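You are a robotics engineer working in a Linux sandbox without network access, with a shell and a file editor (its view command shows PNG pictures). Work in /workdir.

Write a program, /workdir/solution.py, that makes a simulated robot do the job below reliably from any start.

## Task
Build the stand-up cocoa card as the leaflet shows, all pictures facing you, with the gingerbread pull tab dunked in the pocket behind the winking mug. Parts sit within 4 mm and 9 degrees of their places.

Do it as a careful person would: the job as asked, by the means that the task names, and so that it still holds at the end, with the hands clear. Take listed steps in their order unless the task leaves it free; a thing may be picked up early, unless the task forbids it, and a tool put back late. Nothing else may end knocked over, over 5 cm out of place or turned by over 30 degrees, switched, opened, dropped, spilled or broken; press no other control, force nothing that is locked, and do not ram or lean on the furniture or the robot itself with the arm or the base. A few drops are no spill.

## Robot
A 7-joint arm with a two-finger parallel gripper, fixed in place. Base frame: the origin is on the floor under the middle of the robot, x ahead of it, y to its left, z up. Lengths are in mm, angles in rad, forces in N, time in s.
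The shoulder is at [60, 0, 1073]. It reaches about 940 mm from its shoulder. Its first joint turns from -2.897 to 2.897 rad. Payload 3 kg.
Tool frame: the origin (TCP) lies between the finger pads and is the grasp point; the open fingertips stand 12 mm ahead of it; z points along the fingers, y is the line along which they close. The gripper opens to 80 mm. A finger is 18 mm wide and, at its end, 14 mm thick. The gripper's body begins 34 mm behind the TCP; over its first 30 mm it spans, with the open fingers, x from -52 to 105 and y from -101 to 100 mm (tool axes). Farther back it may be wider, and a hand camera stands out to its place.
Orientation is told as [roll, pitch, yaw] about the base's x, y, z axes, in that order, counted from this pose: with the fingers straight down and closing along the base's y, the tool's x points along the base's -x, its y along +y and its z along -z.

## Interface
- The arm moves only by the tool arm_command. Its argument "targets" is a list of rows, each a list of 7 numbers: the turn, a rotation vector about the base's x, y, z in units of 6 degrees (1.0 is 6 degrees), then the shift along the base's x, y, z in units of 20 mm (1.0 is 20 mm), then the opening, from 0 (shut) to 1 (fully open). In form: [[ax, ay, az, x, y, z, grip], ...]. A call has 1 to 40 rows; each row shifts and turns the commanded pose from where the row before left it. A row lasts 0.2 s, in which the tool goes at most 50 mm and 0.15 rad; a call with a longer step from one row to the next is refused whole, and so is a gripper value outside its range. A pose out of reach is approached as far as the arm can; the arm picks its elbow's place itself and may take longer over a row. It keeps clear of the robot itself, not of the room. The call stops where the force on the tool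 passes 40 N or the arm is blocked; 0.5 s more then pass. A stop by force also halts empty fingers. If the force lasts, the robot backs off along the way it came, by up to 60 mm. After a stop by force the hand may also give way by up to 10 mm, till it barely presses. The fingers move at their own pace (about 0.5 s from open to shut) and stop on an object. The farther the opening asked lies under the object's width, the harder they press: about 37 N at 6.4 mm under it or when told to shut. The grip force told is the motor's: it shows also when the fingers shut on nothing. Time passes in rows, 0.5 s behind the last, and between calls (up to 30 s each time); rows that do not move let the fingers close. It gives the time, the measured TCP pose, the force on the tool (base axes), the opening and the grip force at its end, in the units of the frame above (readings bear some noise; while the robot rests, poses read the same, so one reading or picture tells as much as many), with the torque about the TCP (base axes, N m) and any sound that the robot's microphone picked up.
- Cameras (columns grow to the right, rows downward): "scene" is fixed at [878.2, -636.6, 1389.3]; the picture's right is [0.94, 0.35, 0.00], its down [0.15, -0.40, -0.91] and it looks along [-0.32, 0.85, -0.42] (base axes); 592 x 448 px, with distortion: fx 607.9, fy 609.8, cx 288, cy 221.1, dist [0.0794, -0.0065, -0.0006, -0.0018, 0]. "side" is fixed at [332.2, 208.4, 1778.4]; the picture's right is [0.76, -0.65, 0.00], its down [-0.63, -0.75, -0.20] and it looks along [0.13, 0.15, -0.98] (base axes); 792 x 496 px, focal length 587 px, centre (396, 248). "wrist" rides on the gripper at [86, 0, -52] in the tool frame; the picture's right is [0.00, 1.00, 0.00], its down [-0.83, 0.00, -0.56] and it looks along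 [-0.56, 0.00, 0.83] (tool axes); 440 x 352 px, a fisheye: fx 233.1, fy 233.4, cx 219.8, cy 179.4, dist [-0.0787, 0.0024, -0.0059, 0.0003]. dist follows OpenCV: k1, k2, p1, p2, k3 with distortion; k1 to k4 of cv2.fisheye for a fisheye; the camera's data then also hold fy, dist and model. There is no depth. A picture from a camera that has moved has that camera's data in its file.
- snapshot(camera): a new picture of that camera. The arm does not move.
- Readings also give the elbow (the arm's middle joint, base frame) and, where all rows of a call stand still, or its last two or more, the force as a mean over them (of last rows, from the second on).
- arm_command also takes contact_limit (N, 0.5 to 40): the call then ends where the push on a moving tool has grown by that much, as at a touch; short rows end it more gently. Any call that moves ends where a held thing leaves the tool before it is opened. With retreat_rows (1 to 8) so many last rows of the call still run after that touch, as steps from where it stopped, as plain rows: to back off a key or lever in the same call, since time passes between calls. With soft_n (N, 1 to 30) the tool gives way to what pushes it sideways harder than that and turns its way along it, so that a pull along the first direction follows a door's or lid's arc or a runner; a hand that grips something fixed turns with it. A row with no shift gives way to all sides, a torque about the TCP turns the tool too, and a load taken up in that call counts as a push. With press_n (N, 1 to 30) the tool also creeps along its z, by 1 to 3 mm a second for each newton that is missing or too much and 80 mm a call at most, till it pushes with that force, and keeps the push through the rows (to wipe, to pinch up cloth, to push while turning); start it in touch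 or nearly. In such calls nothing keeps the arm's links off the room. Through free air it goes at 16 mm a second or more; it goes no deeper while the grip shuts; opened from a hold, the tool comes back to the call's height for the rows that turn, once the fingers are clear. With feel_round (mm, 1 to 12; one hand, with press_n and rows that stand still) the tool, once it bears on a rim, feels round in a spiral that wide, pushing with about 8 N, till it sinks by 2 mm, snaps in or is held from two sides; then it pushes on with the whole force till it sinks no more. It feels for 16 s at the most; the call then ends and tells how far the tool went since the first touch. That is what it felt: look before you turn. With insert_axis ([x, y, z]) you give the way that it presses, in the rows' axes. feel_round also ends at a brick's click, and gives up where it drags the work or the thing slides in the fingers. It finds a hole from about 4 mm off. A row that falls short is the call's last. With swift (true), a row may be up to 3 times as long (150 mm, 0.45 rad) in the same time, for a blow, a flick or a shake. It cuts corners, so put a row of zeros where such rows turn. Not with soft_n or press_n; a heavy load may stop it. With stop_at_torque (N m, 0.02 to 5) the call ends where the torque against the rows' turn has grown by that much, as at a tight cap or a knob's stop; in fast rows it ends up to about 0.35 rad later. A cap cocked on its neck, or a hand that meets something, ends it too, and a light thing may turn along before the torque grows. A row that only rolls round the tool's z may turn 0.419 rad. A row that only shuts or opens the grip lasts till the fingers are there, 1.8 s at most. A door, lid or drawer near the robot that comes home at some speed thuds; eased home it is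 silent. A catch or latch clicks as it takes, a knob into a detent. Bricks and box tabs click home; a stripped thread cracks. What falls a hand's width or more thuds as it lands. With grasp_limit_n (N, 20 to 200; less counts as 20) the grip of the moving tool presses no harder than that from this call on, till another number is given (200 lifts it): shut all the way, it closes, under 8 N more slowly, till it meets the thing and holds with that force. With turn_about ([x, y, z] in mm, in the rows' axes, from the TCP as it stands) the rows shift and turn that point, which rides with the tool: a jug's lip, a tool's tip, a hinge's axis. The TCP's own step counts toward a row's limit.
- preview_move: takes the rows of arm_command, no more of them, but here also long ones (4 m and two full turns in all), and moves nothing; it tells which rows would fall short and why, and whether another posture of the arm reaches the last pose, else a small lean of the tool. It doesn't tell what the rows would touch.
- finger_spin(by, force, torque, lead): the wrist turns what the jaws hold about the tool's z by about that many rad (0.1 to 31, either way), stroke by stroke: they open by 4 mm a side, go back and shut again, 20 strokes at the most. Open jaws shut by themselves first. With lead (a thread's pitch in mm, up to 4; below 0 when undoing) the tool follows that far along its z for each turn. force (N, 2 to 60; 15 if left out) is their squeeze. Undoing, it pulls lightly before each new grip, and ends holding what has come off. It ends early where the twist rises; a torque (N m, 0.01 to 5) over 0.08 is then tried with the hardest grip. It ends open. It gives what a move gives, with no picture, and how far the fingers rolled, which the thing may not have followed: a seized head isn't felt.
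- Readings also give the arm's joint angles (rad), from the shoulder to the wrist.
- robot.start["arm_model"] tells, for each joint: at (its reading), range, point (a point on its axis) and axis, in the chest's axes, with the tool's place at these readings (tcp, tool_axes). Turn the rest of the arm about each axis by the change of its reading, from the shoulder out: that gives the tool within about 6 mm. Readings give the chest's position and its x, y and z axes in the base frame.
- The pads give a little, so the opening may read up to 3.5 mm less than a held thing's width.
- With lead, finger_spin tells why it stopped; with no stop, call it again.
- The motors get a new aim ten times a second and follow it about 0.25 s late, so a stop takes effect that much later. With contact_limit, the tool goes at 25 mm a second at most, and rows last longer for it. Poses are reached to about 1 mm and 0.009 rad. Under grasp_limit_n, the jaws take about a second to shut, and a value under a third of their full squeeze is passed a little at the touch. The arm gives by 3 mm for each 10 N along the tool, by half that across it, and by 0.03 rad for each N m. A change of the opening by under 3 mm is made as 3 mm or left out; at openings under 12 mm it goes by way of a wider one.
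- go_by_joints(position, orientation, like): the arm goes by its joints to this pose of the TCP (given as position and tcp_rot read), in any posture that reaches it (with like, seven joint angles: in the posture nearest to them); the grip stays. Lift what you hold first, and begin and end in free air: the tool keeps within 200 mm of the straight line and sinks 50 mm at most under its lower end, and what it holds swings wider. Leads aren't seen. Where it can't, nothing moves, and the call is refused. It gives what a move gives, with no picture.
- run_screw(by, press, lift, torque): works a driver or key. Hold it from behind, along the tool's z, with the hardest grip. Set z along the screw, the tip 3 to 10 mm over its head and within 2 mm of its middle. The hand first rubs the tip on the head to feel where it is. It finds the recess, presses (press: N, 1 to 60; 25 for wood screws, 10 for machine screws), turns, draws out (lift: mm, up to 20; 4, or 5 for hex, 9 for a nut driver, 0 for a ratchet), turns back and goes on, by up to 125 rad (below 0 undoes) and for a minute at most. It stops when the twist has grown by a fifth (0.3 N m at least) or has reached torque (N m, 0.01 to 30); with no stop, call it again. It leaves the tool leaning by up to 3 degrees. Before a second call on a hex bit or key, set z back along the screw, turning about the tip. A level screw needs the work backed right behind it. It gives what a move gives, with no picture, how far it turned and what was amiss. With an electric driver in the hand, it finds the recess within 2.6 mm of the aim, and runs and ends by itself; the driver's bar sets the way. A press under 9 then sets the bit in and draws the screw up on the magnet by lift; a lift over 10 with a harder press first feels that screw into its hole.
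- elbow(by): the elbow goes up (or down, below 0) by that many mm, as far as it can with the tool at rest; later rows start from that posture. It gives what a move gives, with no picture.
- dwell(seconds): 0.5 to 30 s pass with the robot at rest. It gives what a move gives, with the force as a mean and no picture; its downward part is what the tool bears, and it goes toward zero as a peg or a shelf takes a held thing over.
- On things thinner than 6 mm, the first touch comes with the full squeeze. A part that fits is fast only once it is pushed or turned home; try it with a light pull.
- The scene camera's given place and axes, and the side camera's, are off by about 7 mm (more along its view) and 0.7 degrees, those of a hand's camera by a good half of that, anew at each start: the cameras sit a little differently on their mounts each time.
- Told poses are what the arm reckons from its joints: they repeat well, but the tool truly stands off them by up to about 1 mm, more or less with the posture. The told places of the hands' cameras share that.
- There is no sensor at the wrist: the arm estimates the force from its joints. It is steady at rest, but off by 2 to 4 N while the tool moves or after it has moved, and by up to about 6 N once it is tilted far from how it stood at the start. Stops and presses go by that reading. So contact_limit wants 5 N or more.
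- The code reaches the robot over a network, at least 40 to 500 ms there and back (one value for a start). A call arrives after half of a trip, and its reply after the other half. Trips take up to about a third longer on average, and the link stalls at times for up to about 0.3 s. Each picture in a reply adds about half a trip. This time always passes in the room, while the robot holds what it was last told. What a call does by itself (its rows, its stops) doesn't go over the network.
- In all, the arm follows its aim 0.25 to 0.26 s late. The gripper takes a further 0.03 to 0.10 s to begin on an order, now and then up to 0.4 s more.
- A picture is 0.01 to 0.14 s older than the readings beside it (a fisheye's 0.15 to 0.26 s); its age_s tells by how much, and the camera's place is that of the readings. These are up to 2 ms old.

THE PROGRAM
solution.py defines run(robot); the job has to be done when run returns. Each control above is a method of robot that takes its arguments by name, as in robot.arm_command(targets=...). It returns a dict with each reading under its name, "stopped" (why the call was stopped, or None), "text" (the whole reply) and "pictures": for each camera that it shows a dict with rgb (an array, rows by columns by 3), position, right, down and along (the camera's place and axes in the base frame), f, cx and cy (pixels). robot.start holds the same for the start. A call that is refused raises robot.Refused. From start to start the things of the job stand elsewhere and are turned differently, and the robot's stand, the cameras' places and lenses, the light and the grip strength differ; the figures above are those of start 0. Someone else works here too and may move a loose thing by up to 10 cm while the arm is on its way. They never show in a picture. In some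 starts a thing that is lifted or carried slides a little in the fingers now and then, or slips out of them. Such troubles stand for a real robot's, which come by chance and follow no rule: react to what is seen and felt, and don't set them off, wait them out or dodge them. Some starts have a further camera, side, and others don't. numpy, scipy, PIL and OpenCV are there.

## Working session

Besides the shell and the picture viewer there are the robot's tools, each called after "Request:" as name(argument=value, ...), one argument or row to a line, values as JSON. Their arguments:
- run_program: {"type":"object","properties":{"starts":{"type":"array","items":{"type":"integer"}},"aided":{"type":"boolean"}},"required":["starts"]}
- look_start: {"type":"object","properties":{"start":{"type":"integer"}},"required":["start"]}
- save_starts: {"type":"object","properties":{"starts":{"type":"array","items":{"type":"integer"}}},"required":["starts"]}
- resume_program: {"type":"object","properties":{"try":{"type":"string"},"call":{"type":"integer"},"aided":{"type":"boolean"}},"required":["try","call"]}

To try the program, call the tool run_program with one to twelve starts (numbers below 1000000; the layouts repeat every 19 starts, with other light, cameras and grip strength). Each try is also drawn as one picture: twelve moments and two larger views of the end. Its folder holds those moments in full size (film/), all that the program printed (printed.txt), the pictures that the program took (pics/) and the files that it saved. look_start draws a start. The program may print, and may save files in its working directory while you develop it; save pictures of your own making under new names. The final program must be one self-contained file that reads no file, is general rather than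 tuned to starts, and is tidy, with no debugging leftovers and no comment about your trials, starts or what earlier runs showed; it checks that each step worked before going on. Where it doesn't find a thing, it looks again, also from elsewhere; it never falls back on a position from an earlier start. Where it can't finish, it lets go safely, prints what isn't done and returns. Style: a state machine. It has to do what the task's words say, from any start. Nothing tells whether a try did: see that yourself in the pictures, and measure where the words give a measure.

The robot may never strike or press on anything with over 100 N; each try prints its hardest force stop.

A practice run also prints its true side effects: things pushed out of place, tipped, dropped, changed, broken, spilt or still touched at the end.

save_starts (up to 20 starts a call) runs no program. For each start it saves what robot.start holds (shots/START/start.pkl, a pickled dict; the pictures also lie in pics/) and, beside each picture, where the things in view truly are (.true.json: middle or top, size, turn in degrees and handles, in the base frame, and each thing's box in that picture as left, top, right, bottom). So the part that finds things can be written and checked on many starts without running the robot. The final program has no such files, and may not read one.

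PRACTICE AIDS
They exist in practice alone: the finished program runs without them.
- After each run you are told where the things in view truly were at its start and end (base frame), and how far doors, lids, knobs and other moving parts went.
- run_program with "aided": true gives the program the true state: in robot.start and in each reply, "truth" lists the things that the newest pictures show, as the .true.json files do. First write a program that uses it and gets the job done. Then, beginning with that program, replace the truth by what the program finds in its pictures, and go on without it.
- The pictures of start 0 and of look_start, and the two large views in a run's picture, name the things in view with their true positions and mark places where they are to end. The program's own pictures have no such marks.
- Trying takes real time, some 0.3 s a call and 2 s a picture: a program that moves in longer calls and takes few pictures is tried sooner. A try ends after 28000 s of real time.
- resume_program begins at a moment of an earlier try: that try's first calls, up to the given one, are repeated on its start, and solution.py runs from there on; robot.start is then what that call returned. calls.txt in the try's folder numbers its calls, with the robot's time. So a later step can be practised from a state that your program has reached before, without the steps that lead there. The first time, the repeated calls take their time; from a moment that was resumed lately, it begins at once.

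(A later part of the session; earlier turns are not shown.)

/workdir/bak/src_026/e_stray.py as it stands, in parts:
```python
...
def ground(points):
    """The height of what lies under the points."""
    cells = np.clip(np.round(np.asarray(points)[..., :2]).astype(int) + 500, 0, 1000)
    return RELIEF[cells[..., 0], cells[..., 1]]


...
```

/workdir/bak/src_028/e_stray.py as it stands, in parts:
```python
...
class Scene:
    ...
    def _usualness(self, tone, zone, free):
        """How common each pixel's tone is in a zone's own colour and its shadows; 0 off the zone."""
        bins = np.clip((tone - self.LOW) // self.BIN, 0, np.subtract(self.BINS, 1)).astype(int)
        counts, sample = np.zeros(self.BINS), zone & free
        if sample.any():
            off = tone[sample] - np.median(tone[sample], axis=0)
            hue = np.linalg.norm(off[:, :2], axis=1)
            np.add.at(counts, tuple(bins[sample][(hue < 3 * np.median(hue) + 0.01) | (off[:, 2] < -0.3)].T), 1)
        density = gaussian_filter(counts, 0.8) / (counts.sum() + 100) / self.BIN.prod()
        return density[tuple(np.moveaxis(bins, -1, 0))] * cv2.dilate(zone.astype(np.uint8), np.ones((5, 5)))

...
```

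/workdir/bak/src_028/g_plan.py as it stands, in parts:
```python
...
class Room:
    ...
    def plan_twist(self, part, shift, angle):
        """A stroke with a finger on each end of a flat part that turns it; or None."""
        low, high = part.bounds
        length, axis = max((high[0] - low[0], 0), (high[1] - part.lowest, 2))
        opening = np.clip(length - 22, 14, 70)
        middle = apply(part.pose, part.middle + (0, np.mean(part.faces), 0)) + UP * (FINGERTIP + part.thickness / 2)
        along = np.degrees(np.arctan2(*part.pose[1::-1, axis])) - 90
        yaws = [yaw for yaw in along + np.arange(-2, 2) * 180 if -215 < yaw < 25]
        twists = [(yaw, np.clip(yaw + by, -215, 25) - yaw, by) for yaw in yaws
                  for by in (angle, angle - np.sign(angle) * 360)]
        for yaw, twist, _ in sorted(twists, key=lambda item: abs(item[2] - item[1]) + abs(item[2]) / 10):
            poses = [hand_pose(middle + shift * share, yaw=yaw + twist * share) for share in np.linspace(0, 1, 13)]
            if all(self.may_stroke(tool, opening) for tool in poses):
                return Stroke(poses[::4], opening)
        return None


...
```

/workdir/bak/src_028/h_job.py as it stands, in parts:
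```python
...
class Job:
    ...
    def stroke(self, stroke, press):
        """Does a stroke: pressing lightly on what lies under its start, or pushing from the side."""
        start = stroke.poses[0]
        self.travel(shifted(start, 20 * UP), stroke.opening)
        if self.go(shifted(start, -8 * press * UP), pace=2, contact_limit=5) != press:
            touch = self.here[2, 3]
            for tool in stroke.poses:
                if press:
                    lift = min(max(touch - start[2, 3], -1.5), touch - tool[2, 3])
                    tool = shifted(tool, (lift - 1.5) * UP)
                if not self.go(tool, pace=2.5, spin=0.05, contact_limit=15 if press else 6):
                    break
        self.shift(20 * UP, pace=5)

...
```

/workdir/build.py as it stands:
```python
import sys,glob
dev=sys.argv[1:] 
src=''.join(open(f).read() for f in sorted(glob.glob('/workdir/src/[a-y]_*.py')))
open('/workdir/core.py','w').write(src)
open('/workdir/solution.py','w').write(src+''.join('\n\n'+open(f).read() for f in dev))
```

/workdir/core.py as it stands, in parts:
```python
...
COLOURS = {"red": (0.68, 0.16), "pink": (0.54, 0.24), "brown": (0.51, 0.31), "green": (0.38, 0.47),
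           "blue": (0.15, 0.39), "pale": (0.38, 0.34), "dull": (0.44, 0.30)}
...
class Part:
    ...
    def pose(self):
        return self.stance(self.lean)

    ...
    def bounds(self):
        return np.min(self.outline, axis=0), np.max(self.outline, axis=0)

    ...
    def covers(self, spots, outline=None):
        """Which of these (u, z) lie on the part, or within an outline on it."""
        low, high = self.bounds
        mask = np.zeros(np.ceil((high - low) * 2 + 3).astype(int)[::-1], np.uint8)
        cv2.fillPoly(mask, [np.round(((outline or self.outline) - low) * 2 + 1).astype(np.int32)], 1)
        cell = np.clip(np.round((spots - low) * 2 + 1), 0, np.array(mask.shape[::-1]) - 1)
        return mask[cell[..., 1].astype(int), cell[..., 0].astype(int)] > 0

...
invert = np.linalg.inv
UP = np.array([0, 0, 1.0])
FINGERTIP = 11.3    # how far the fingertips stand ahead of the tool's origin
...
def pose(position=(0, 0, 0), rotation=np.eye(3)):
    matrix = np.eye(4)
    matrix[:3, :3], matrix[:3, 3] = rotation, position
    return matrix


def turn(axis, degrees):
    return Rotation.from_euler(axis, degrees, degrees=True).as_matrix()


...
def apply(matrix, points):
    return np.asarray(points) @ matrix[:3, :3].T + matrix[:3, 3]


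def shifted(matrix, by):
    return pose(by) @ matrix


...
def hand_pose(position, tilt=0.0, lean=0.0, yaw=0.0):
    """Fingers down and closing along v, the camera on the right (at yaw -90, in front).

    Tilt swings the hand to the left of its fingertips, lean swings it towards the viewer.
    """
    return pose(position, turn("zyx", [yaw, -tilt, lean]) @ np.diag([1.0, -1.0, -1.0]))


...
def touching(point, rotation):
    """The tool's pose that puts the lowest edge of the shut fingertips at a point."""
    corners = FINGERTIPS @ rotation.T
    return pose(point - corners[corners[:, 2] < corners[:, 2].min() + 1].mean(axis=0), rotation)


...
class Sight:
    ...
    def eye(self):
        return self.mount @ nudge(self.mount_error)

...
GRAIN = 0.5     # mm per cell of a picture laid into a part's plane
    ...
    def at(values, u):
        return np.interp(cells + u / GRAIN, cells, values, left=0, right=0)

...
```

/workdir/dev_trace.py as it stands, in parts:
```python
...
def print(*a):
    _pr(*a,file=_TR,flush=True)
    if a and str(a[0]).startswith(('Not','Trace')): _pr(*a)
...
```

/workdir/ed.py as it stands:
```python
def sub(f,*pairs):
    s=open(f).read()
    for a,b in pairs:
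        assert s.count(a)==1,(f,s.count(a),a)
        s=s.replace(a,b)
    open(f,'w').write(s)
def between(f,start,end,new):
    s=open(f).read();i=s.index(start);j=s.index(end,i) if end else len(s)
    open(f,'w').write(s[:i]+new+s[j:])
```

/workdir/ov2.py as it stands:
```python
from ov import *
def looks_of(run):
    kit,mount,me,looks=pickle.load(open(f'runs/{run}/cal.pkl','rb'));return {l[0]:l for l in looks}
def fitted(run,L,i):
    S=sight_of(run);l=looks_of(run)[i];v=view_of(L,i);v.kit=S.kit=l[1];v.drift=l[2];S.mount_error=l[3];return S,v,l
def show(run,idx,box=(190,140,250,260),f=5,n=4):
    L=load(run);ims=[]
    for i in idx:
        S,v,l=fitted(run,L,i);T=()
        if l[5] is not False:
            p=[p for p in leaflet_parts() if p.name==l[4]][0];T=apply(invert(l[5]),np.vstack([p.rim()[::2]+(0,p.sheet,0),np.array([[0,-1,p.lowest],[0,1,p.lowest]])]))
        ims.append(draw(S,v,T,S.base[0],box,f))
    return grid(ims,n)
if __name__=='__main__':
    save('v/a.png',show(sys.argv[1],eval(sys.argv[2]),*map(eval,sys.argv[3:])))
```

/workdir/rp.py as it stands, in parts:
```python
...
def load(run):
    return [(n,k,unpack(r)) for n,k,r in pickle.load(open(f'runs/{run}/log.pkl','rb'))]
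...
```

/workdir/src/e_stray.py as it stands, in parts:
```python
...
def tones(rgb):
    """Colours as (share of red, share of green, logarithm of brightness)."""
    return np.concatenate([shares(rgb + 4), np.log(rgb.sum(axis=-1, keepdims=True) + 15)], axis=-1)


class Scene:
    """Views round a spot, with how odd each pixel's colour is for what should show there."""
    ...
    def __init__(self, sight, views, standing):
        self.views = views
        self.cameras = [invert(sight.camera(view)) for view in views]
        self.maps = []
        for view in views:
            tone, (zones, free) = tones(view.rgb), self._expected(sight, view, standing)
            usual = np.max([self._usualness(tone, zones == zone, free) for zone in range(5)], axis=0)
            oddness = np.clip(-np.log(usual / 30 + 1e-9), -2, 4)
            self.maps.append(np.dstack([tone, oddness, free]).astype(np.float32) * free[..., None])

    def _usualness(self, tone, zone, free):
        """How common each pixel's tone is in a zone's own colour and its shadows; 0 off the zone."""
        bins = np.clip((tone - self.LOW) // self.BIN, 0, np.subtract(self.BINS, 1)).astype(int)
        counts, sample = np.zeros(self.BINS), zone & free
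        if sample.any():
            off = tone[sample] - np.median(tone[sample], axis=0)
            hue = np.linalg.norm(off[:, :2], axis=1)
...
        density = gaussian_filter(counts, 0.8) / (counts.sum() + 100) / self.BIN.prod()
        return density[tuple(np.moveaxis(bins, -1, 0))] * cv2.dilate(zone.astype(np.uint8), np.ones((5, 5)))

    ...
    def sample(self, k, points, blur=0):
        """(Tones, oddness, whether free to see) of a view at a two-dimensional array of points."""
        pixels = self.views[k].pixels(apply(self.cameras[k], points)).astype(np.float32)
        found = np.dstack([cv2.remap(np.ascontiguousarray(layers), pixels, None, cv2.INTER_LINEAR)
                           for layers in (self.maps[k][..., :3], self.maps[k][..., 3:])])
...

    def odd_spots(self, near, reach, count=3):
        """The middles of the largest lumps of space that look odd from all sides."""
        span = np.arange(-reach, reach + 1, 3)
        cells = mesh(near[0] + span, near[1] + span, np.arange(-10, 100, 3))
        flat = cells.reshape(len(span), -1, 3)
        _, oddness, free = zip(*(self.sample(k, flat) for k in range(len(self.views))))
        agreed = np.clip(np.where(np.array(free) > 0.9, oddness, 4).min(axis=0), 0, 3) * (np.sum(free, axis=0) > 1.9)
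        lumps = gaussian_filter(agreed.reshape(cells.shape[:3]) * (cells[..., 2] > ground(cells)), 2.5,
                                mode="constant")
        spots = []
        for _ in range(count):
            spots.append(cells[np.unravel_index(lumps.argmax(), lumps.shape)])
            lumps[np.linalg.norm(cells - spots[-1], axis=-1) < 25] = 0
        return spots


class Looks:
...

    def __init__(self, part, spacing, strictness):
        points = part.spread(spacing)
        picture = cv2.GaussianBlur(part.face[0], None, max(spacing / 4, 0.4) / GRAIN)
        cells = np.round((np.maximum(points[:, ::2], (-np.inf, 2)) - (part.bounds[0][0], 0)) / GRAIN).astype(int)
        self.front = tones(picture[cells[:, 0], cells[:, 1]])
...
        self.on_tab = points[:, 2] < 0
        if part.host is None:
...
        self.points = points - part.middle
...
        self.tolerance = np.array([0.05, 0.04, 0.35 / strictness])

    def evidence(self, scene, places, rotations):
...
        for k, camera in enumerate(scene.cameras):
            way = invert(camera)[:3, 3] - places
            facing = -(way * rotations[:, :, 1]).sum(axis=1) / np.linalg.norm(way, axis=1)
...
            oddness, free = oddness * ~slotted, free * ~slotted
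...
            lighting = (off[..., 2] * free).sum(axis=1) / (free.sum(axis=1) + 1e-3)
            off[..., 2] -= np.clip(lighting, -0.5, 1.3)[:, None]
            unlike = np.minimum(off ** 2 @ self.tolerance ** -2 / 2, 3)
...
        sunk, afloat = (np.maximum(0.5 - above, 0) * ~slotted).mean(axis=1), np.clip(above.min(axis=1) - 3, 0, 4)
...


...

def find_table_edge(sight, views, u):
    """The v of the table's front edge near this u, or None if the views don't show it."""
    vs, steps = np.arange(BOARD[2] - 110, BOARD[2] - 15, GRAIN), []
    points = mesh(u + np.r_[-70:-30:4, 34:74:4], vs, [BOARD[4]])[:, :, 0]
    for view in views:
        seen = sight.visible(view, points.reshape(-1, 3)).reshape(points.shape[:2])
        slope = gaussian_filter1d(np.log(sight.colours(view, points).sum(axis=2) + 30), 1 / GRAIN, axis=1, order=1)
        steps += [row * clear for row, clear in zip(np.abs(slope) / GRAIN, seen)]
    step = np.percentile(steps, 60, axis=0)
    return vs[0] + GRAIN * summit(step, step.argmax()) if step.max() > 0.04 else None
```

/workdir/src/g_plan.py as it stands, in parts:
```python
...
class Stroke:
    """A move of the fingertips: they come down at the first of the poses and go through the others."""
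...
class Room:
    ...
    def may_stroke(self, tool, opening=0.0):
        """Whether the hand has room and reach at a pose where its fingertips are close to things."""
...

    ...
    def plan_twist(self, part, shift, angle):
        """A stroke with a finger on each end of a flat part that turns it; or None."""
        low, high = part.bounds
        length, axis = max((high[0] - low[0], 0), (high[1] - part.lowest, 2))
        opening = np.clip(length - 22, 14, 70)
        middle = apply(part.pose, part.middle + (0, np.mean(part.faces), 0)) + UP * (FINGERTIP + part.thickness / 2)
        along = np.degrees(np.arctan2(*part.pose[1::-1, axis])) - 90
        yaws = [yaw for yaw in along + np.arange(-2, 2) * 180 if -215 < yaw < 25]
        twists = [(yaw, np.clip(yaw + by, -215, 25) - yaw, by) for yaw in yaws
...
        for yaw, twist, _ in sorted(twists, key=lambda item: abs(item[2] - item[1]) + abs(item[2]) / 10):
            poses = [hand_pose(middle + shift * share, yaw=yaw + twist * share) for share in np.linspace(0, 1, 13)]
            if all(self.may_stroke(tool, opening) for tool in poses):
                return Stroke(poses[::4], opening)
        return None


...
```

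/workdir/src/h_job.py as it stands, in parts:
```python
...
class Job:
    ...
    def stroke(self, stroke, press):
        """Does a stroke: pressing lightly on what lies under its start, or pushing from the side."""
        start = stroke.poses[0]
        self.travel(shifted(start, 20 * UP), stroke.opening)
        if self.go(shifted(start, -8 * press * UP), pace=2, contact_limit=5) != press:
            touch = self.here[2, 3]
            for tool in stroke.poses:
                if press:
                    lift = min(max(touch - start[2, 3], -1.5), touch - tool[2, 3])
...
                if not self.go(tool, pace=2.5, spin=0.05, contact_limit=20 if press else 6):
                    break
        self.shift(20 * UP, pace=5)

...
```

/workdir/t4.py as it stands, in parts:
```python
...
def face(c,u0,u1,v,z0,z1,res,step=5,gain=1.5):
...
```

```bash
cd /workdir && python3 - <<'E'
from ed import *
sub('src/g_plan.py',
("""            for tilt in (13, -13, 0):
                rotation = hand_pose((0, 0, 0), tilt)[:3, :3]
                poses = [touching(middle + shift * share, turn("z", yaw + twist * share) @ rotation)
                         for share in np.linspace(0, 1, 13)]
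                if all(self.may_stroke(tool, opening) for tool in poses):
                    return Stroke(poses[::2], opening)
""","""            poses = [hand_pose(middle + shift * share, yaw=yaw + twist * share) for share in np.linspace(0, 1, 13)]
            if all(self.may_stroke(tool, opening) for tool in poses):
                return Stroke(poses[::4], opening)
"""),
("""+ UP * part.thickness / 2
""","""+ UP * (FINGERTIP + part.thickness / 2)
"""),
("""                  for by in (angle, angle - np.sign(angle) * 360)]
""","""                  for by in np.array([angle, angle - np.sign(angle) * 360]) / 0.83]    # it lags behind
"""))
sub('src/h_job.py',("tool = shifted(tool, (lift - 1.5) * UP)","tool = shifted(tool, (lift - 2.7) * UP)"),("contact_limit=15 if press else 6","contact_limit=20 if press else 6"))
sub('src/e_stray.py',
("""            np.add.at(counts, tuple(bins[sample][(hue < 3 * np.median(hue) + 0.01) | (off[:, 2] < -0.3)].T), 1)
""","""            own = hue < 3 * np.median(hue) + 0.01 + 0.1 * np.maximum(-off[:, 2], 0)
            np.add.at(counts, tuple(bins[sample][own].T), 1)
"""))
between('src/e_stray.py','class Looks:','def find_table_edge','''class Looks:
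    """How a part looks from its front and from its back: tones at points all over it."""

    def __init__(self, part, spacing, strictness):
        points = part.spread(spacing)
        picture = cv2.GaussianBlur(part.face[0], None, max(spacing / 4, 0.4) / GRAIN)
        cells = np.round((np.maximum(points[:, ::2], (-np.inf, 2)) - (part.bounds[0][0], 0)) / GRAIN).astype(int)
        self.front = tones(picture[cells[:, 0], cells[:, 1]])
        self.back = np.tile(np.r_[COLOURS["pale"], np.percentile(self.front[:, 2], 85)], (len(points), 1))
        self.on_tab = points[:, 2] < 0
        if part.host is None:
            self.front[self.on_tab] = self.back[0]
        thick = part.covers(points[:, ::2], part.pocket) if part.pocket else np.ones(len(points), bool)
        if part.pocket:
            self.back[thick] = np.r_[COLOURS["red"], np.median(self.front[:, 2])]
        self.points = points - part.middle
        self.depth = thick * (part.thickness - 2)
        self.tolerance = np.array([0.05, 0.04, 0.35 / strictness])

    def evidence(self, scene, places, rotations):
        """How well the views bear out the part's middle being at each pose, and how much they'd see of it."""
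        fronts = self.points @ rotations.transpose(0, 2, 1) + places[:, None]
        backs = fronts + self.depth[:, None] * rotations[:, None, :, 1]
        above = np.minimum(fronts[..., 2], backs[..., 2]) - ground(fronts)
        slotted = self.on_tab & (above < -1) & (fronts[..., 2] > 2) & (rotations[:, 2:, 2] > 0.95)
        total = shown = 0
        for k, camera in enumerate(scene.cameras):
            way = invert(camera)[:3, 3] - places
            facing = -(way * rotations[:, :, 1]).sum(axis=1) / np.linalg.norm(way, axis=1)
            from_front, weight = facing[:, None, None] > 0, (np.abs(facing) + 0.05) / len(scene.cameras)
            seen, oddness, free = scene.sample(k, np.where(from_front, fronts, backs))
            oddness, free = oddness * ~slotted, free * ~slotted
            off = seen - np.where(from_front, self.front, self.back)
            lighting = (off[..., 2] * free).sum(axis=1) / (free.sum(axis=1) + 1e-3)
            off[..., 2] -= np.clip(lighting, -0.5, 1.3)[:, None]
            unlike = np.minimum(off ** 2 @ self.tolerance ** -2 / 2, 3)
            total, shown = total + (oddness - unlike * free).mean(axis=1) * weight, shown + free.mean(axis=1) * weight
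        sunk, afloat = (np.maximum(0.5 - above, 0) * ~slotted).mean(axis=1), np.clip(above.min(axis=1) - 3, 0, 4)
        return total - sunk - 0.1 * afloat - 0.03 * np.clip(above.mean(axis=1), 0, 5), shown


def find_loose(scene, part, near, likely):
    """The pose of a loose part round a spot, and the evidence for it.

    Where the views leave it open which way round the part lies, the likely pose decides.
    """
    chance = np.random.default_rng(0)

    def refine(looks, places, rotations, keep, spreads, tries=24):
        for spread in spreads:
            moves = chance.normal(size=(len(places), tries, 6)) * spread * chance.random((len(places), tries, 1))
            moves[:, 0] = 0
            swings = Rotation.from_rotvec(moves[..., 3:].reshape(-1, 3) / 20).as_matrix()
            places = (places[:, None] + moves[..., :3]).reshape(-1, 3)
            rotations = swings @ np.repeat(rotations, tries, axis=0)
            scores = looks.evidence(scene, places, rotations)[0] + 0.04 * (rotations * likely[:3, :3]).sum(axis=(1, 2))
            best = scores.reshape(-1, tries).argmax(axis=1) + tries * np.arange(len(moves))
            places, rotations, scores = places[best], rotations[best], scores[best]
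        best = np.argsort(-scores)[:keep]
        return places[best], rotations[best]

    size = np.sqrt(len(part.spread(1)))
    rough, fine = Looks(part, size / 9, 1.0), Looks(part, size / 24, 1.6)
    starts = []
    for spot in scene.odd_spots(near, 110):
        rotations = Rotation.random(3000, random_state=chance).as_matrix()
        rotations[:600] = turn("x", chance.uniform(-100, 100, (600, 1))) @ likely[:3, :3]
        there = chance.choice(rough.points, len(rotations)) * chance.uniform(0, 0.8, (len(rotations), 1))
        places = spot + chance.normal(0, 2, there.shape) - np.einsum("nij,nj->ni", rotations, there)
        best = np.argsort(-rough.evidence(scene, places, rotations)[0])[:30]
        starts.append((places[best], rotations[best]))
    places, rotations = refine(rough, *map(np.concatenate, zip(*starts)), 30, [6, 5, 4, 4, 3, 3])
    places, rotations = refine(rough, places, rotations, 3, [4, 3, 3, 2, 2, 2])
    flips = np.array([np.eye(3)] + [turn(axis, 180) for axis in "xyz"])
    places, rotations = np.repeat(places, 4, axis=0), (rotations[:, None] @ flips).reshape(-1, 3, 3)
    places, rotations = refine(fine, places, rotations, 4, np.geomspace(3, 1, 10))
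    places, rotations = refine(fine, places, rotations, 1, np.geomspace(2, 0.3, 16))
    evidence, shown = fine.evidence(scene, places, rotations)
    return pose(places[0], rotations[0]) @ pose(-part.middle), (evidence[0] + 0.1) / (shown[0] + 0.1)


''')
E
python3 build.py; nproc; cat > t26.py <<'E'
from fc import *
import glob,multiprocessing as mp
os.environ['OMP_NUM_THREADS']='1';cv2.setNumThreads(1)
def rot_true(c):
    return None
def one(a):
    c,likely=a;p=c['part'];S=c['S'];t0=time.time()
    sc=Scene(S,c['views'],[q for q in c['parts'] if q.foot is not None])
    P,e=find_loose(sc,p,c['near'],likely);t=c['true']
    m=apply(P,p.middle+(0,np.mean(p.faces),0));m0=apply(c['P'],p.middle)
    d=np.linalg.norm((t[0]-c['near'])[:2]) if t else -1
    return '%s#%d %-9s d%.0f old %.2f err %.0f | new %.2f err %s tilt %.0f/%.0f x %s yaw %.0f %.1fs'%(c['run'][1:3]+'_'+c['run'][9:],c['i'],p.name[:9],d,c['e'],np.linalg.norm(t[0]-m0),e,np.round(t[0]-m),np.degrees(np.arccos(P[2,2])),t[2],np.round(P[:3,0],1),t[1],time.time()-t0),P,e
if __name__=='__main__':
    jobs=[]
    for f in sorted(glob.glob('fcases/'+(sys.argv[1] if len(sys.argv)>1 else '*')+'.pkl')):
        prev=None
        for c in pickle.load(open(f,'rb')):
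            first=prev is None or prev['part'].name!=c['part'].name
            likely=np.eye(4) if first else prev['P'] if prev['e']>0.25 else likely
            if c['true'] and (first or c['e']<1.3 or 'winking' in c['part'].name and c['i']%3==0 or 'pull' in c['part'].name): jobs.append((c,likely))
            prev=c
    with mp.Pool(4) as pool: R=pool.map(one,jobs,1)
    open('v/t26.txt','w').write('\n'.join(r[0] for r in R)+'\n');pickle.dump([(j[0]['run'],j[0]['i'],r[1],r[2]) for j,r in zip(jobs,R)],open('v/t26.pkl','wb'))
E
time OMP_NUM_THREADS=1 python3 t26.py; wc -l v/t26.txt; sed -e 's/  */ /g' -e 's/\[ /[/g' -e 's/\. / /g' -e 's/\.\]/]/g' -e 's/  */ /g' v/t26.txt | awk '{print}' | cut -c1-105
```

```text
2
114 v/t26.txt
28_10#63 gingerbre d39 old 3.16 err 2 | new 3.30 err [-2 1 -1] tilt 90/90 x [1 -0 0] yaw 0 5.5s
28_10#139 gingerbre d27 old 1.05 err 1 | new 0.94 err [-1 -0 -0] tilt 88/90 x [1 0 0.1] yaw 2 6.0s
28_10#199 tree bisc d54 old 2.53 err 1 | new 2.64 err [-1 0 -1] tilt 109/111 x [1 -0 0.1] yaw 0 5.7s
28_10#308 gingerbre d51 old 0.86 err 2 | new 2.43 err [-1 1 -1] tilt 1/0 x [1 -0 -0] yaw 0 5.7s
28_10#317 gingerbre d4 old 1.01 err 3 | new 2.46 err [2 1 0] tilt 0/0 x [1 -0.1 -0 ] yaw 0 5.7s
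28_10#363 snowflake d79 old -0.21 err 245 | new -0.96 err [-138 -104 -4] tilt 40/52 x [0.9 0.3 0.2] yaw -
28_10#372 snowflake d121 old -0.11 err 114 | new -1.23 err [-157 -81 -3] tilt 40/52 x [1 0.1 -0.1] yaw -1
28_10#381 snowflake d46 old 0.33 err 1 | new 1.59 err [-0 1 -0] tilt 53/52 x [0.6 -0 0.8] yaw -1 5.5s
28_10#396 snowflake d3 old 0.34 err 2 | new 1.18 err [-2 0 -0] tilt 61/58 x [0.6 -0.4 0.7] yaw -31 5.6s
28_10#411 snowflake d2 old 1.20 err 1 | new 2.29 err [-1 1 -1] tilt 56/56 x [0.6 0.3 0.7] yaw 27 5.5s
28_10#426 snowflake d6 old 0.35 err 2 | new 1.22 err [1 1 0] tilt 61/58 x [0.6 -0.4 0.7] yaw -31 5.6s
28_2#61 gingerbre d57 old 2.84 err 2 | new 3.04 err [-2 -1 -1] tilt 115/116 x [1 -0 0.1] yaw 0 5.6s
28_2#166 tree bisc d52 old 2.92 err 3 | new 3.12 err [-2 -2 -1] tilt 87/90 x [1 0 0] yaw 0 5.6s
28_2#374 gingerbre d25 old 3.16 err 2 | new 3.18 err [-0 -2 -1] tilt 88/90 x [1 -0 -0] yaw 0 5.7s
28_2#550 snowflake d39 old -0.11 err 217 | new -0.95 err [-94 -107 2] tilt 43/0 x [1 0.1 0.3] yaw 0 5.6s
28_2#559 snowflake d80 old -0.28 err 154 | new -1.39 err [-99 -109 5] tilt 42/0 x [1 0.1 0.1] yaw 0 5.6s
28_2#568 snowflake d87 old 0.55 err 1 | new 2.02 err [-1 -0 -1] tilt 1/0 x [1 -0 -0] yaw 0 5.6s
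28_2#576 snowflake d1 old 0.58 err 2 | new 2.15 err [1 1 -1] tilt 1/0 x [1 -0 0] yaw 0 5.5s
30_1#179 marshmall d76 old 2.89 err 2 | new 2.92 err [-1 1 1] tilt 90/90 x [1 0.1 -0 ] yaw 2 5.6s
30_1#335 right can d40 old 2.89 err 1 | new 2.82 err [-1 0 0] tilt 83/82 x [1 0.1 -0 ] yaw 4 5.7s
30_1#577 dotted mu d80 old 1.57 err 1 | new 1.90 err [-1 -0 0] tilt 74/74 x [1 0 -0] yaw 0 5.6s
30_1#601 dotted mu d279 old -0.14 err 219 | new -1.66 err [-272 -63 -28] tilt 151/74 x [1 -0.2 -0 ] yaw 0
30_1#610 dotted mu d199 old -0.45 err 200 | new -0.59 err [-277 -53 -34] tilt 130/74 x [0.8 0.3 0.6] yaw 
30_1#618 dotted mu d374 old -0.39 err 440 | new -1.64 err [-387 -32 -89] tilt 129/74 x [1 -0 0] yaw 0 5.6
30_1#628 dotted mu d215 old -0.14 err 255 | new -0.50 err [-69 -147 -28] tilt 36/74 x [1 -0 0] yaw 0 5.7s
30_1#636 dotted mu d383 old -0.32 err 282 | new -1.62 err [-396 -230 -54] tilt 129/74 x [1 -0 -0.1] yaw 0
30_1#670 dotted mu d145 old -0.15 err 127 | new -1.67 err [-138 -57 -28] tilt 151/84 x [1 -0.2 -0 ] yaw -
30_1#1060 winking m d7 old 0.34 err 4 | new 1.93 err [-3 0 1] tilt 3/3 x [1 0 -0] yaw 0 5.8s
30_1#1076 winking m d7 old 0.32 err 5 | new 1.92 err [-2 -0 2] tilt 3/3 x [1 0 -0] yaw 0 5.9s
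30_1#1097 winking m d7 old 0.34 err 5 | new 1.96 err [-2 0 2] tilt 3/3 x [1 0 -0] yaw 0 5.9s
30_1#1151 pull tab d61 old 3.53 err 2 | new 3.45 err [-1 -0 1] tilt 90/90 x [1 0 0.1] yaw 0 5.7s
30_1#1160 pull tab d2 old 3.54 err 3 | new 3.47 err [1 -2 1] tilt 91/90 x [1 0 -0] yaw 0 5.8s
30_1#1175 pull tab d1 old 2.08 err 1 | new 1.92 err [-1 -0 0] tilt 101/104 x [1 -0 0] yaw 0 5.8s
30_1#1192 pull tab d6 old 2.08 err 2 | new 2.00 err [1 -1 0] tilt 79/104 x [-1 0 -0] yaw 0 5.9s
30_1#1208 pull tab d2 old 2.12 err 1 | new 1.99 err [-1 -0 -0] tilt 79/104 x [-1 0 -0] yaw 0 6.0s
30_1#1223 pull tab d2 old 2.00 err 1 | new 1.91 err [-1 0 -0] tilt 79/104 x [-1 0 0] yaw 0 5.9s
30_1#1238 pull tab d3 old 1.96 err 1 | new 1.80 err [-1 -1 -0] tilt 80/104 x [-1 0 -0] yaw 0 5.6s
30_1#1253 pull tab d4 old 2.02 err 3 | new 1.94 err [1 -2 -0] tilt 80/104 x [-1 0 -0] yaw 0 6.6s
30_13#268 dotted mu d68 old 0.65 err 2 | new 2.24 err [-1 1 -1] tilt 1/0 x [1 0 0] yaw 0 5.7s
30_13#276 dotted mu d2 old 0.67 err 2 | new 2.28 err [2 1 -2] tilt 1/0 x [1 0 0] yaw 0 6.6s
30_13#321 winking m d70 old 1.94 err 5 | new 2.72 err [-2 -0 -2] tilt 62/62 x [1 -0 0] yaw 0 6.5s
30_13#330 winking m d2 old 2.19 err 5 | new 2.76 err [1 -0 -2] tilt 62/62 x [1 0 -0] yaw 0 5.9s
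30_13#345 winking m d16 old 2.66 err 4 | new 2.87 err [-3 -1 -1] tilt 90/90 x [1 -0.1 -0 ] yaw -5 6.2s
30_13#360 winking m d25 old 2.51 err 4 | new 2.86 err [-2 -1 -2] tilt 90/90 x [1 -0.1 -0 ] yaw -5 6.6s
30_13#381 winking m d27 old 2.56 err 5 | new 2.89 err [2 1 -2] tilt 90/90 x [-0.9 -0.5 -0 ] yaw -149 6.5s
30_13#419 winking m d11 old 1.09 err 4 | new 2.86 err [-1 1 -1] tilt 99/98 x [-1 -0.1 -0 ] yaw -176 6.1s
30_13#435 winking m d12 old 1.14 err 5 | new 2.78 err [-1 2 -2] tilt 97/97 x [-1 -0.1 0 ] yaw -175 6.7s
30_13#450 winking m d9 old 1.18 err 5 | new 2.75 err [2 1 -1] tilt 97/97 x [-1 -0.1 -0 ] yaw -175 6.3s
30_13#465 winking m d5 old 0.96 err 4 | new 2.54 err [2 1 -2] tilt 89/90 x [-1 -0 -0] yaw -177 5.7s
30_13#480 winking m d6 old 1.18 err 4 | new 2.52 err [2 1 -2] tilt 89/90 x [-1 -0.1 -0 ] yaw -174 6.0s
30_13#529 pull tab d33 old 0.55 err 3 | new 1.06 err [-2 1 -1] tilt 40/41 x [1 0 0] yaw 0 6.1s
30_13#545 pull tab d6 old 0.78 err 3 | new 1.10 err [-2 2 -2] tilt 41/41 x [1 0 -0] yaw 0 5.8s
30_13#561 pull tab d5 old 0.74 err 3 | new 0.98 err [-2 1 -1] tilt 40/41 x [1 0.1 -0 ] yaw 1 5.9s
30_13#586 speech bu d34 old 0.69 err 2 | new 2.21 err [-2 1 -1] tilt 24/23 x [1 0 0.1] yaw 1 7.0s
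30_13#635 speech bu d2 old 0.68 err 2 | new 2.18 err [-2 0 -1] tilt 0/0 x [-1 0.1 0 ] yaw -180 7.1s
30_6#224 right can d9 old 0.60 err 1 | new 1.42 err [-1 0 0] tilt 73/95 x [-0.3 0.2 0.9] yaw -179 6.1s
30_6#502 winking m d67 old 1.60 err 3 | new 2.58 err [-1 -0 -1] tilt 59/60 x [1 0 -0] yaw 0 6.4s
30_6#582 winking m d1 old 2.47 err 3 | new 2.86 err [2 -0 -1] tilt 90/90 x [-1 0 -0] yaw -180 6.3s
30_6#600 winking m d22 old -0.07 err 15 | new 2.72 err [2 -1 -0] tilt 115/116 x [-1 -0 -0] yaw -179 6.1s
30_6#608 winking m d76 old -0.23 err 20 | new 2.64 err [-1 1 -0] tilt 117/116 x [-1 -0 -0] yaw -179 6.9s
30_6#616 winking m d142 old -0.24 err 27 | new 2.45 err [1 0 -0] tilt 116/116 x [-1 -0 -0] yaw -179 7.0s
30_6#625 winking m d229 old -0.34 err 274 | new -0.50 err [-213 -194 -46] tilt 71/116 x [-1 0.1 -0.1] yaw
30_6#635 winking m d212 old -0.15 err 201 | new -1.18 err [2 -326 -102] tilt 69/116 x [-0.8 -0.5 -0.3] ya
30_6#643 winking m d242 old -0.09 err 264 | new -0.50 err [230 -253 -40] tilt 143/116 x [-0.9 0 -0.3] yaw
30_6#652 winking m d302 old -0.15 err 299 | new 0.33 err [-97 -354 -59] tilt 94/116 x [0 -0.3 -1 ] yaw -1
30_6#661 winking m d303 old -0.55 err 285 | new -4.50 err [330 -197 -94] tilt 94/116 x [-1 0 -0.1] yaw -1
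30_6#669 winking m d364 old 0.07 err 412 | new -0.43 err [380 -263 -28] tilt 118/116 x [-1 -0 0.1] yaw -1
30_6#690 speech bu d19 old 0.26 err 2 | new 1.48 err [-1 1 -1] tilt 86/84 x [0.1 -0.1 1 ] yaw 0 6.9s
30_6#922 banner d56 old 2.94 err 1 | new 3.11 err [-1 -0 -1] tilt 89/90 x [1 0 -0] yaw 0 6.5s
30_6#1208 banner d31 old 0.09 err 10 | new 1.52 err [-5 2 -5] tilt 12/163 x [-1 -0 -0] yaw -179 6.5s
30_6#1216 banner d81 old -0.38 err 43 | new -0.58 err [-18 37 -1] tilt 169/163 x [-1 -0 0.2] yaw -179 6.2
30_6#1224 banner d121 old 0.04 err 2 | new 0.31 err [7 -0 -3] tilt 20/163 x [-1 -0 -0.1] yaw -179 6.7s
30_6#1236 banner d208 old -0.15 err 260 | new -0.14 err [-20 -144 -11] tilt 173/163 x [-1 0 -0] yaw -179 
30_6#1245 banner d243 old -0.16 err 250 | new -0.48 err [-216 -108 -62] tilt 89/163 x [-0 -0.2 1 ] yaw -1
30_6#1257 banner d229 old -0.36 err 283 | new -0.73 err [56 -146 -9] tilt 171/163 x [-1 -0 0] yaw -179 6.
30_6#1266 banner d309 old -0.26 err 249 | new -0.92 err [-110 -314 -40] tilt 92/163 x [-0.7 0.1 -0.7] yaw
30_6#1276 banner d289 old -0.54 err 333 | new -4.25 err [274 -126 -121] tilt 93/163 x [-1 -0.1 -0 ] yaw -
30_6#1284 banner d344 old -0.19 err 415 | new -0.68 err [420 -81 -22] tilt 108/163 x [-0.8 -0.1 -0.6] yaw
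30_8#168 marshmall d95 old 3.57 err 0 | new 3.50 err [-0 0 -0] tilt 89/90 x [1 0 -0] yaw 1 6.3s
30_8#315 left cand d22 old 2.91 err 2 | new 3.00 err [1 -0 -1] tilt 89/90 x [0.3 1 0.1] yaw 73 6.8s
30_8#610 cream top d28 old 0.42 err 2 | new 2.02 err [1 1 -2] tilt 19/18 x [1 0 -0] yaw 2 6.5s
30_8#678 winking m d66 old 2.05 err 5 | new 2.74 err [-0 0 -2] tilt 61/61 x [1 0 -0] yaw 0 6.0s
30_8#687 winking m d2 old 2.35 err 5 | new 2.86 err [1 1 -2] tilt 60/61 x [1 0 -0] yaw 0 6.3s
30_8#702 winking m d10 old 2.64 err 3 | new 2.80 err [2 -0 -0] tilt 90/90 x [1 0 -0] yaw 0 6.4s
30_8#717 winking m d7 old 2.59 err 3 | new 2.88 err [1 -1 -2] tilt 90/90 x [1 0 -0] yaw 2 6.7s
30_8#738 winking m d21 old 2.49 err 3 | new 2.93 err [1 1 -2] tilt 89/90 x [-0.7 0.7 -0 ] yaw 135 6.6s
30_8#797 winking m d12 old 1.16 err 4 | new 2.84 err [0 1 -1] tilt 98/98 x [-1 -0 -0] yaw -180 6.0s
30_8#813 winking m d14 old 1.12 err 6 | new 2.83 err [2 3 -1] tilt 97/98 x [-1 0 -0] yaw -180 6.5s
30_8#829 winking m d12 old 1.21 err 5 | new 2.85 err [-1 1 -1] tilt 97/97 x [-1 -0 -0] yaw -180 6.2s
30_8#844 winking m d11 old 1.24 err 6 | new 2.79 err [1 3 -1] tilt 96/97 x [-1 -0 -0] yaw -180 6.5s
30_8#859 winking m d9 old 1.25 err 5 | new 2.77 err [2 2 -1] tilt 96/97 x [-1 0 -0] yaw -180 6.1s
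30_8#874 winking m d6 old 1.11 err 4 | new 2.70 err [-0 1 -1] tilt 95/96 x [-1 -0 -0] yaw -180 6.5s
30_8#889 winking m d6 old 1.12 err 4 | new 2.69 err [2 1 -2] tilt 89/90 x [-1 -0 -0] yaw -180 6.2s
30_8#904 winking m d3 old 1.14 err 4 | new 2.67 err [2 2 -2] tilt 89/90 x [-1 -0 -0] yaw -180 6.2s
30_8#923 winking m d33 old 1.04 err 3 | new 2.68 err [2 2 -2] tilt 89/90 x [-1 0 -0] yaw -180 6.5s
30_8#938 winking m d3 old 1.13 err 4 | new 2.61 err [2 3 -2] tilt 89/90 x [-1 0 -0] yaw 179 6.6s
30_9#169 marshmall d66 old 0.20 err 1 | new 1.26 err [-0 1 -0] tilt 1/0 x [1 -0 0] yaw 0 6.6s
30_9#178 marshmall d110 old -0.31 err 165 | new -0.84 err [-111 -84 -77] tilt 121/0 x [0.6 0.2 0.8] yaw 0
30_9#187 marshmall d59 old 0.28 err 1 | new 1.31 err [-0 1 -0] tilt 1/0 x [1 0 -0] yaw 0 5.9s
30_9#195 marshmall d2 old 0.31 err 2 | new 1.43 err [1 1 -0] tilt 1/0 x [1 -0 0] yaw 0 6.8s
30_9#291 cream top d65 old 2.72 err 2 | new 2.80 err [-1 -1 -2] tilt 81/81 x [1 0.1 -0.2] yaw 4 6.3s
30_9#613 winking m d7 old 0.24 err 4 | new 1.97 err [-2 1 0] tilt 3/3 x [1 0 -0] yaw 0 6.3s
30_9#621 winking m d64 old -0.02 err 7 | new 1.28 err [1 2 0] tilt 0/3 x [1 -0 -0] yaw 0 6.6s
30_9#629 winking m d85 old 0.74 err 5 | new 2.72 err [-2 1 -2] tilt 2/3 x [1 0 -0] yaw 0 6.1s
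30_9#637 winking m d5 old 0.26 err 4 | new 1.92 err [0 1 0] tilt 3/3 x [1 0 -0] yaw 0 6.0s
30_9#664 winking m d26 old -0.09 err 10 | new 0.09 err [-110 -156 2] tilt 17/24 x [0.9 -0.3 0.3] yaw -5 6
30_9#673 winking m d35 old -0.09 err 21 | new 0.04 err [-138 -142 -3] tilt 19/24 x [0.9 -0.3 0.3] yaw -5 
30_9#681 winking m d143 old -0.07 err 37 | new 0.01 err [32 4 7] tilt 3/24 x [1 0.1 -0 ] yaw -5 6.2s
30_9#690 winking m d146 old -0.34 err 82 | new -0.99 err [-37 71 -65] tilt 23/24 x [1 -0.1 0.3] yaw -5 6.
30_9#699 winking m d208 old -0.16 err 193 | new 0.59 err [-183 -176 21] tilt 47/24 x [0.6 0.4 0.6] yaw -5
30_9#708 winking m d203 old -0.18 err 281 | new -1.48 err [45 19 -39] tilt 47/24 x [0.7 -0.2 0.7] yaw -5 
30_9#717 winking m d251 old -0.50 err 188 | new -0.50 err [-187 11 3] tilt 107/24 x [0.9 0.2 -0.3] yaw -5
30_9#725 winking m d315 old -0.15 err 397 | new -0.50 err [371 -48 13] tilt 3/24 x [1 0 0] yaw -5 4.4s
30_9#733 winking m d344 old -0.54 err 282 | new -4.50 err [301 12 -33] tilt 3/24 x [1 0 0] yaw -5 4.3s
real	2m57.454s
user	5m45.179s
sys	0m2.901s
```

```bash
cd /workdir && cat > t27.py <<'E'
from fc import *
import core
g=lambda run,i:[c for c in pickle.load(open(f'fcases/{run}.pkl','rb')) if c['i']==i][0]
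for a in (('028_start10',363),('028_start2',550),('028_start2',559),('030_start9',664),('030_start9',673),('030_start9',178)):
    c=g(*a);p=c['part'];sc=Scene(c['S'],c['views'],[q for q in c['parts'] if q.foot is not None]);t=c['true'][0]
    sp=sc.odd_spots(c['near'],110,8);print(a,[int(np.linalg.norm(s-t)) for s in sp],np.array(sp[:3]).tolist())
    sc.odd_spots=lambda *a:[t]
    P,e=find_loose(sc,p,t,np.eye(4));print('   from truth',round(e,2),np.round(t-apply(P,p.middle+(0,np.mean(p.faces),0))),P[:3,2])
E
python3 t27.py
```

```text
('028_start10', 363) [212, 157, 148, 199, 176, 191, 143, 119] [[-37.70688752835201, -47.10167865060589, 89.0], [-79.70688752835201, -68.10167865060589, 35.0], [-115.70688752835201, -59.10167865060589, 95.0]]
   from truth 1.35 [-1.  2. -1.] [-0.8 -0.   0.6]
('028_start2', 550) [163, 148, 125, 124, 184, 119, 96, 171] [[-28.38106426061222, -77.27729224873701, 50.0], [-79.38106426061222, -50.27729224873701, 92.0], [-79.38106426061222, -68.27729224873701, 35.0]]
   from truth 1.93 [-1.  0. -1.] [ 0.01 -0.02  1.  ]
('028_start2', 559) [141, 124, 127, 163, 139, 123, 200, 178] [[-77.0, -59.0, 92.0], [-86.0, -83.0, 98.0], [-74.0, -68.0, 32.0]]
   from truth 1.73 [ 2.  0. -1.] [ 0.03 -0.01  1.  ]
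('030_start9', 664) [164, 22, 138, 161, 23, 124, 44, 39] [[154.2277508793813, 118.26283821926222, 86.0], [58.227750879381276, -19.73716178073778, 74.0], [109.22775087938128, 115.26283821926222, 89.0]]
   from truth 0.05 [33.  3.  9.] [ 0.   -0.05  1.  ]
('030_start9', 673) [172, 153, 17, 24, 182, 134, 48, 46] [[184.0, 103.0, 89.0], [157.0, 103.0, 89.0], [55.0, -17.0, 71.0]]
   from truth -0.27 [31.  9. -6.] [ 0.57 -0.07  0.82]
('030_start9', 178) [157, 236, 245, 143, 30, 181, 178, 141] [[-89.0, -56.0, 92.0], [13.0, -71.0, 95.0], [16.0, -47.0, 86.0]]
   from truth 0.76 [ 2.  1. -0.] [-0.01  0.01  1.  ]
```

```bash
cd /workdir && python3 - <<'E'
from ed import *
sub('src/e_stray.py',
("""            usual = np.max([self._usualness(tone, zones == zone, free) for zone in range(5)], axis=0)
            oddness = np.clip(-np.log(usual / 30 + 1e-9), -2, 4)
""","""            usual = np.max([self._usualness(tone, zones == zone, free) for zone in range(1, 5)], axis=0)
            oddness = np.clip(-np.log(usual / 30 + 1e-9), -0.7, 4) * (zones > 0)
"""),
("""        lumps = gaussian_filter(agreed.reshape(cells.shape[:3]) * (cells[..., 2] > ground(cells)), 2.5,
                                mode="constant")
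""","""        above = cells[..., 2] - ground(cells)
        lumps = gaussian_filter(agreed.reshape(above.shape) * (above > 0) / (1 + (above / 50) ** 2), 2.5, mode="constant")
"""),("def odd_spots(self, near, reach, count=3)","def odd_spots(self, near, reach, count=4)"))
sub('t26.py',("    with mp.Pool(4) as pool: R=pool.map(one,jobs,1)\n","""    jobs=[j for k,j in enumerate(jobs) if j[0]['e']<0.9 or k%4==0]
    with mp.Pool(2) as pool: R=pool.map(one,jobs,1)
    good=[r[2] for (c,_),r in zip(jobs,R) if np.linalg.norm(apply(r[1],c['part'].middle)-c['true'][0])<7];print('good',len(good),np.sort(good)[:10])
    bad=[(r[2],c,r[0]) for (c,_),r in zip(jobs,R) if np.linalg.norm(apply(r[1],c['part'].middle)-c['true'][0])>=7];print('bad',len(bad),np.sort([b[0] for b in bad])[::-1][:8])
    for e,c,s in bad:
        if np.linalg.norm((c['true'][0]-c['near'])[:2])<110 or e>0.7: print(s[:90])
"""))
E
python3 build.py; python3 t27.py | cut -c1-110; time OMP_NUM_THREADS=1 python3 t26.py
```

```text
('028_start10', 363) [157, 199, 10, 148, 85, 145, 189, 147] [[-79.70688752835201, -68.10167865060589, 35.0], [
   from truth 0.88 [-1.  1.  1.] [-0.29 -0.03  0.96]
('028_start2', 550) [125, 163, 173, 125, 153, 15, 33, 129] [[-79.38106426061222, -68.27729224873701, 32.0], [-
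   from truth 1.95 [-1. -0. -1.] [ 0.01 -0.01  1.  ]
('028_start2', 559) [127, 123, 200, 167, 178, 141, 157, 92] [[-74.0, -68.0, 32.0], [-101.0, -53.0, 8.0], [1.0,
   from truth 1.73 [ 2.  0. -0.] [ 0.03 -0.02  1.  ]
('030_start9', 664) [18, 125, 39, 36, 111, 10, 60, 23] [[58.227750879381276, -16.73716178073778, 71.0], [-43.7
   from truth -0.1 [33.  2.  5.] [ 0.18 -0.05  0.98]
('030_start9', 673) [27, 18, 50, 50, 32, 41, 84, 55] [[31.0, -17.0, 53.0], [52.0, -17.0, 71.0], [7.0, -17.0, 6
   from truth -0.14 [36.  4.  6.] [-0.1  -0.06  0.99]
('030_start9', 178) [30, 141, 58, 181, 32, 162, 15, 184] [[-194.0, -167.0, 5.0], [-98.0, -53.0, 8.0], [-173.0,
   from truth 0.78 [ 2.  1. -0.] [0.   0.01 1.  ]
good 48 [0.41 0.79 1.03 1.08 1.1  1.16 1.18 1.19 1.22 1.26]
bad 31 [ 0.35  0.02 -0.   -0.03 -0.11 -0.29 -0.36 -0.37]
28_2#550 snowflake d39 old -0.11 err 217 | new -0.80 err [-163. -111.    2.] tilt 34/0 x [
28_2#559 snowflake d80 old -0.28 err 154 | new -0.72 err [-158. -105.    3.] tilt 40/0 x [
30_9#664 winking m d26 old -0.09 err 10 | new 0.02 err [36.  3.  7.] tilt 3/24 x [ 1. -0. 
30_9#673 winking m d35 old -0.09 err 21 | new -0.00 err [37.  4.  7.] tilt 3/24 x [ 1.  0.
real	2m16.715s
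user	4m25.199s
sys	0m2.313s
```

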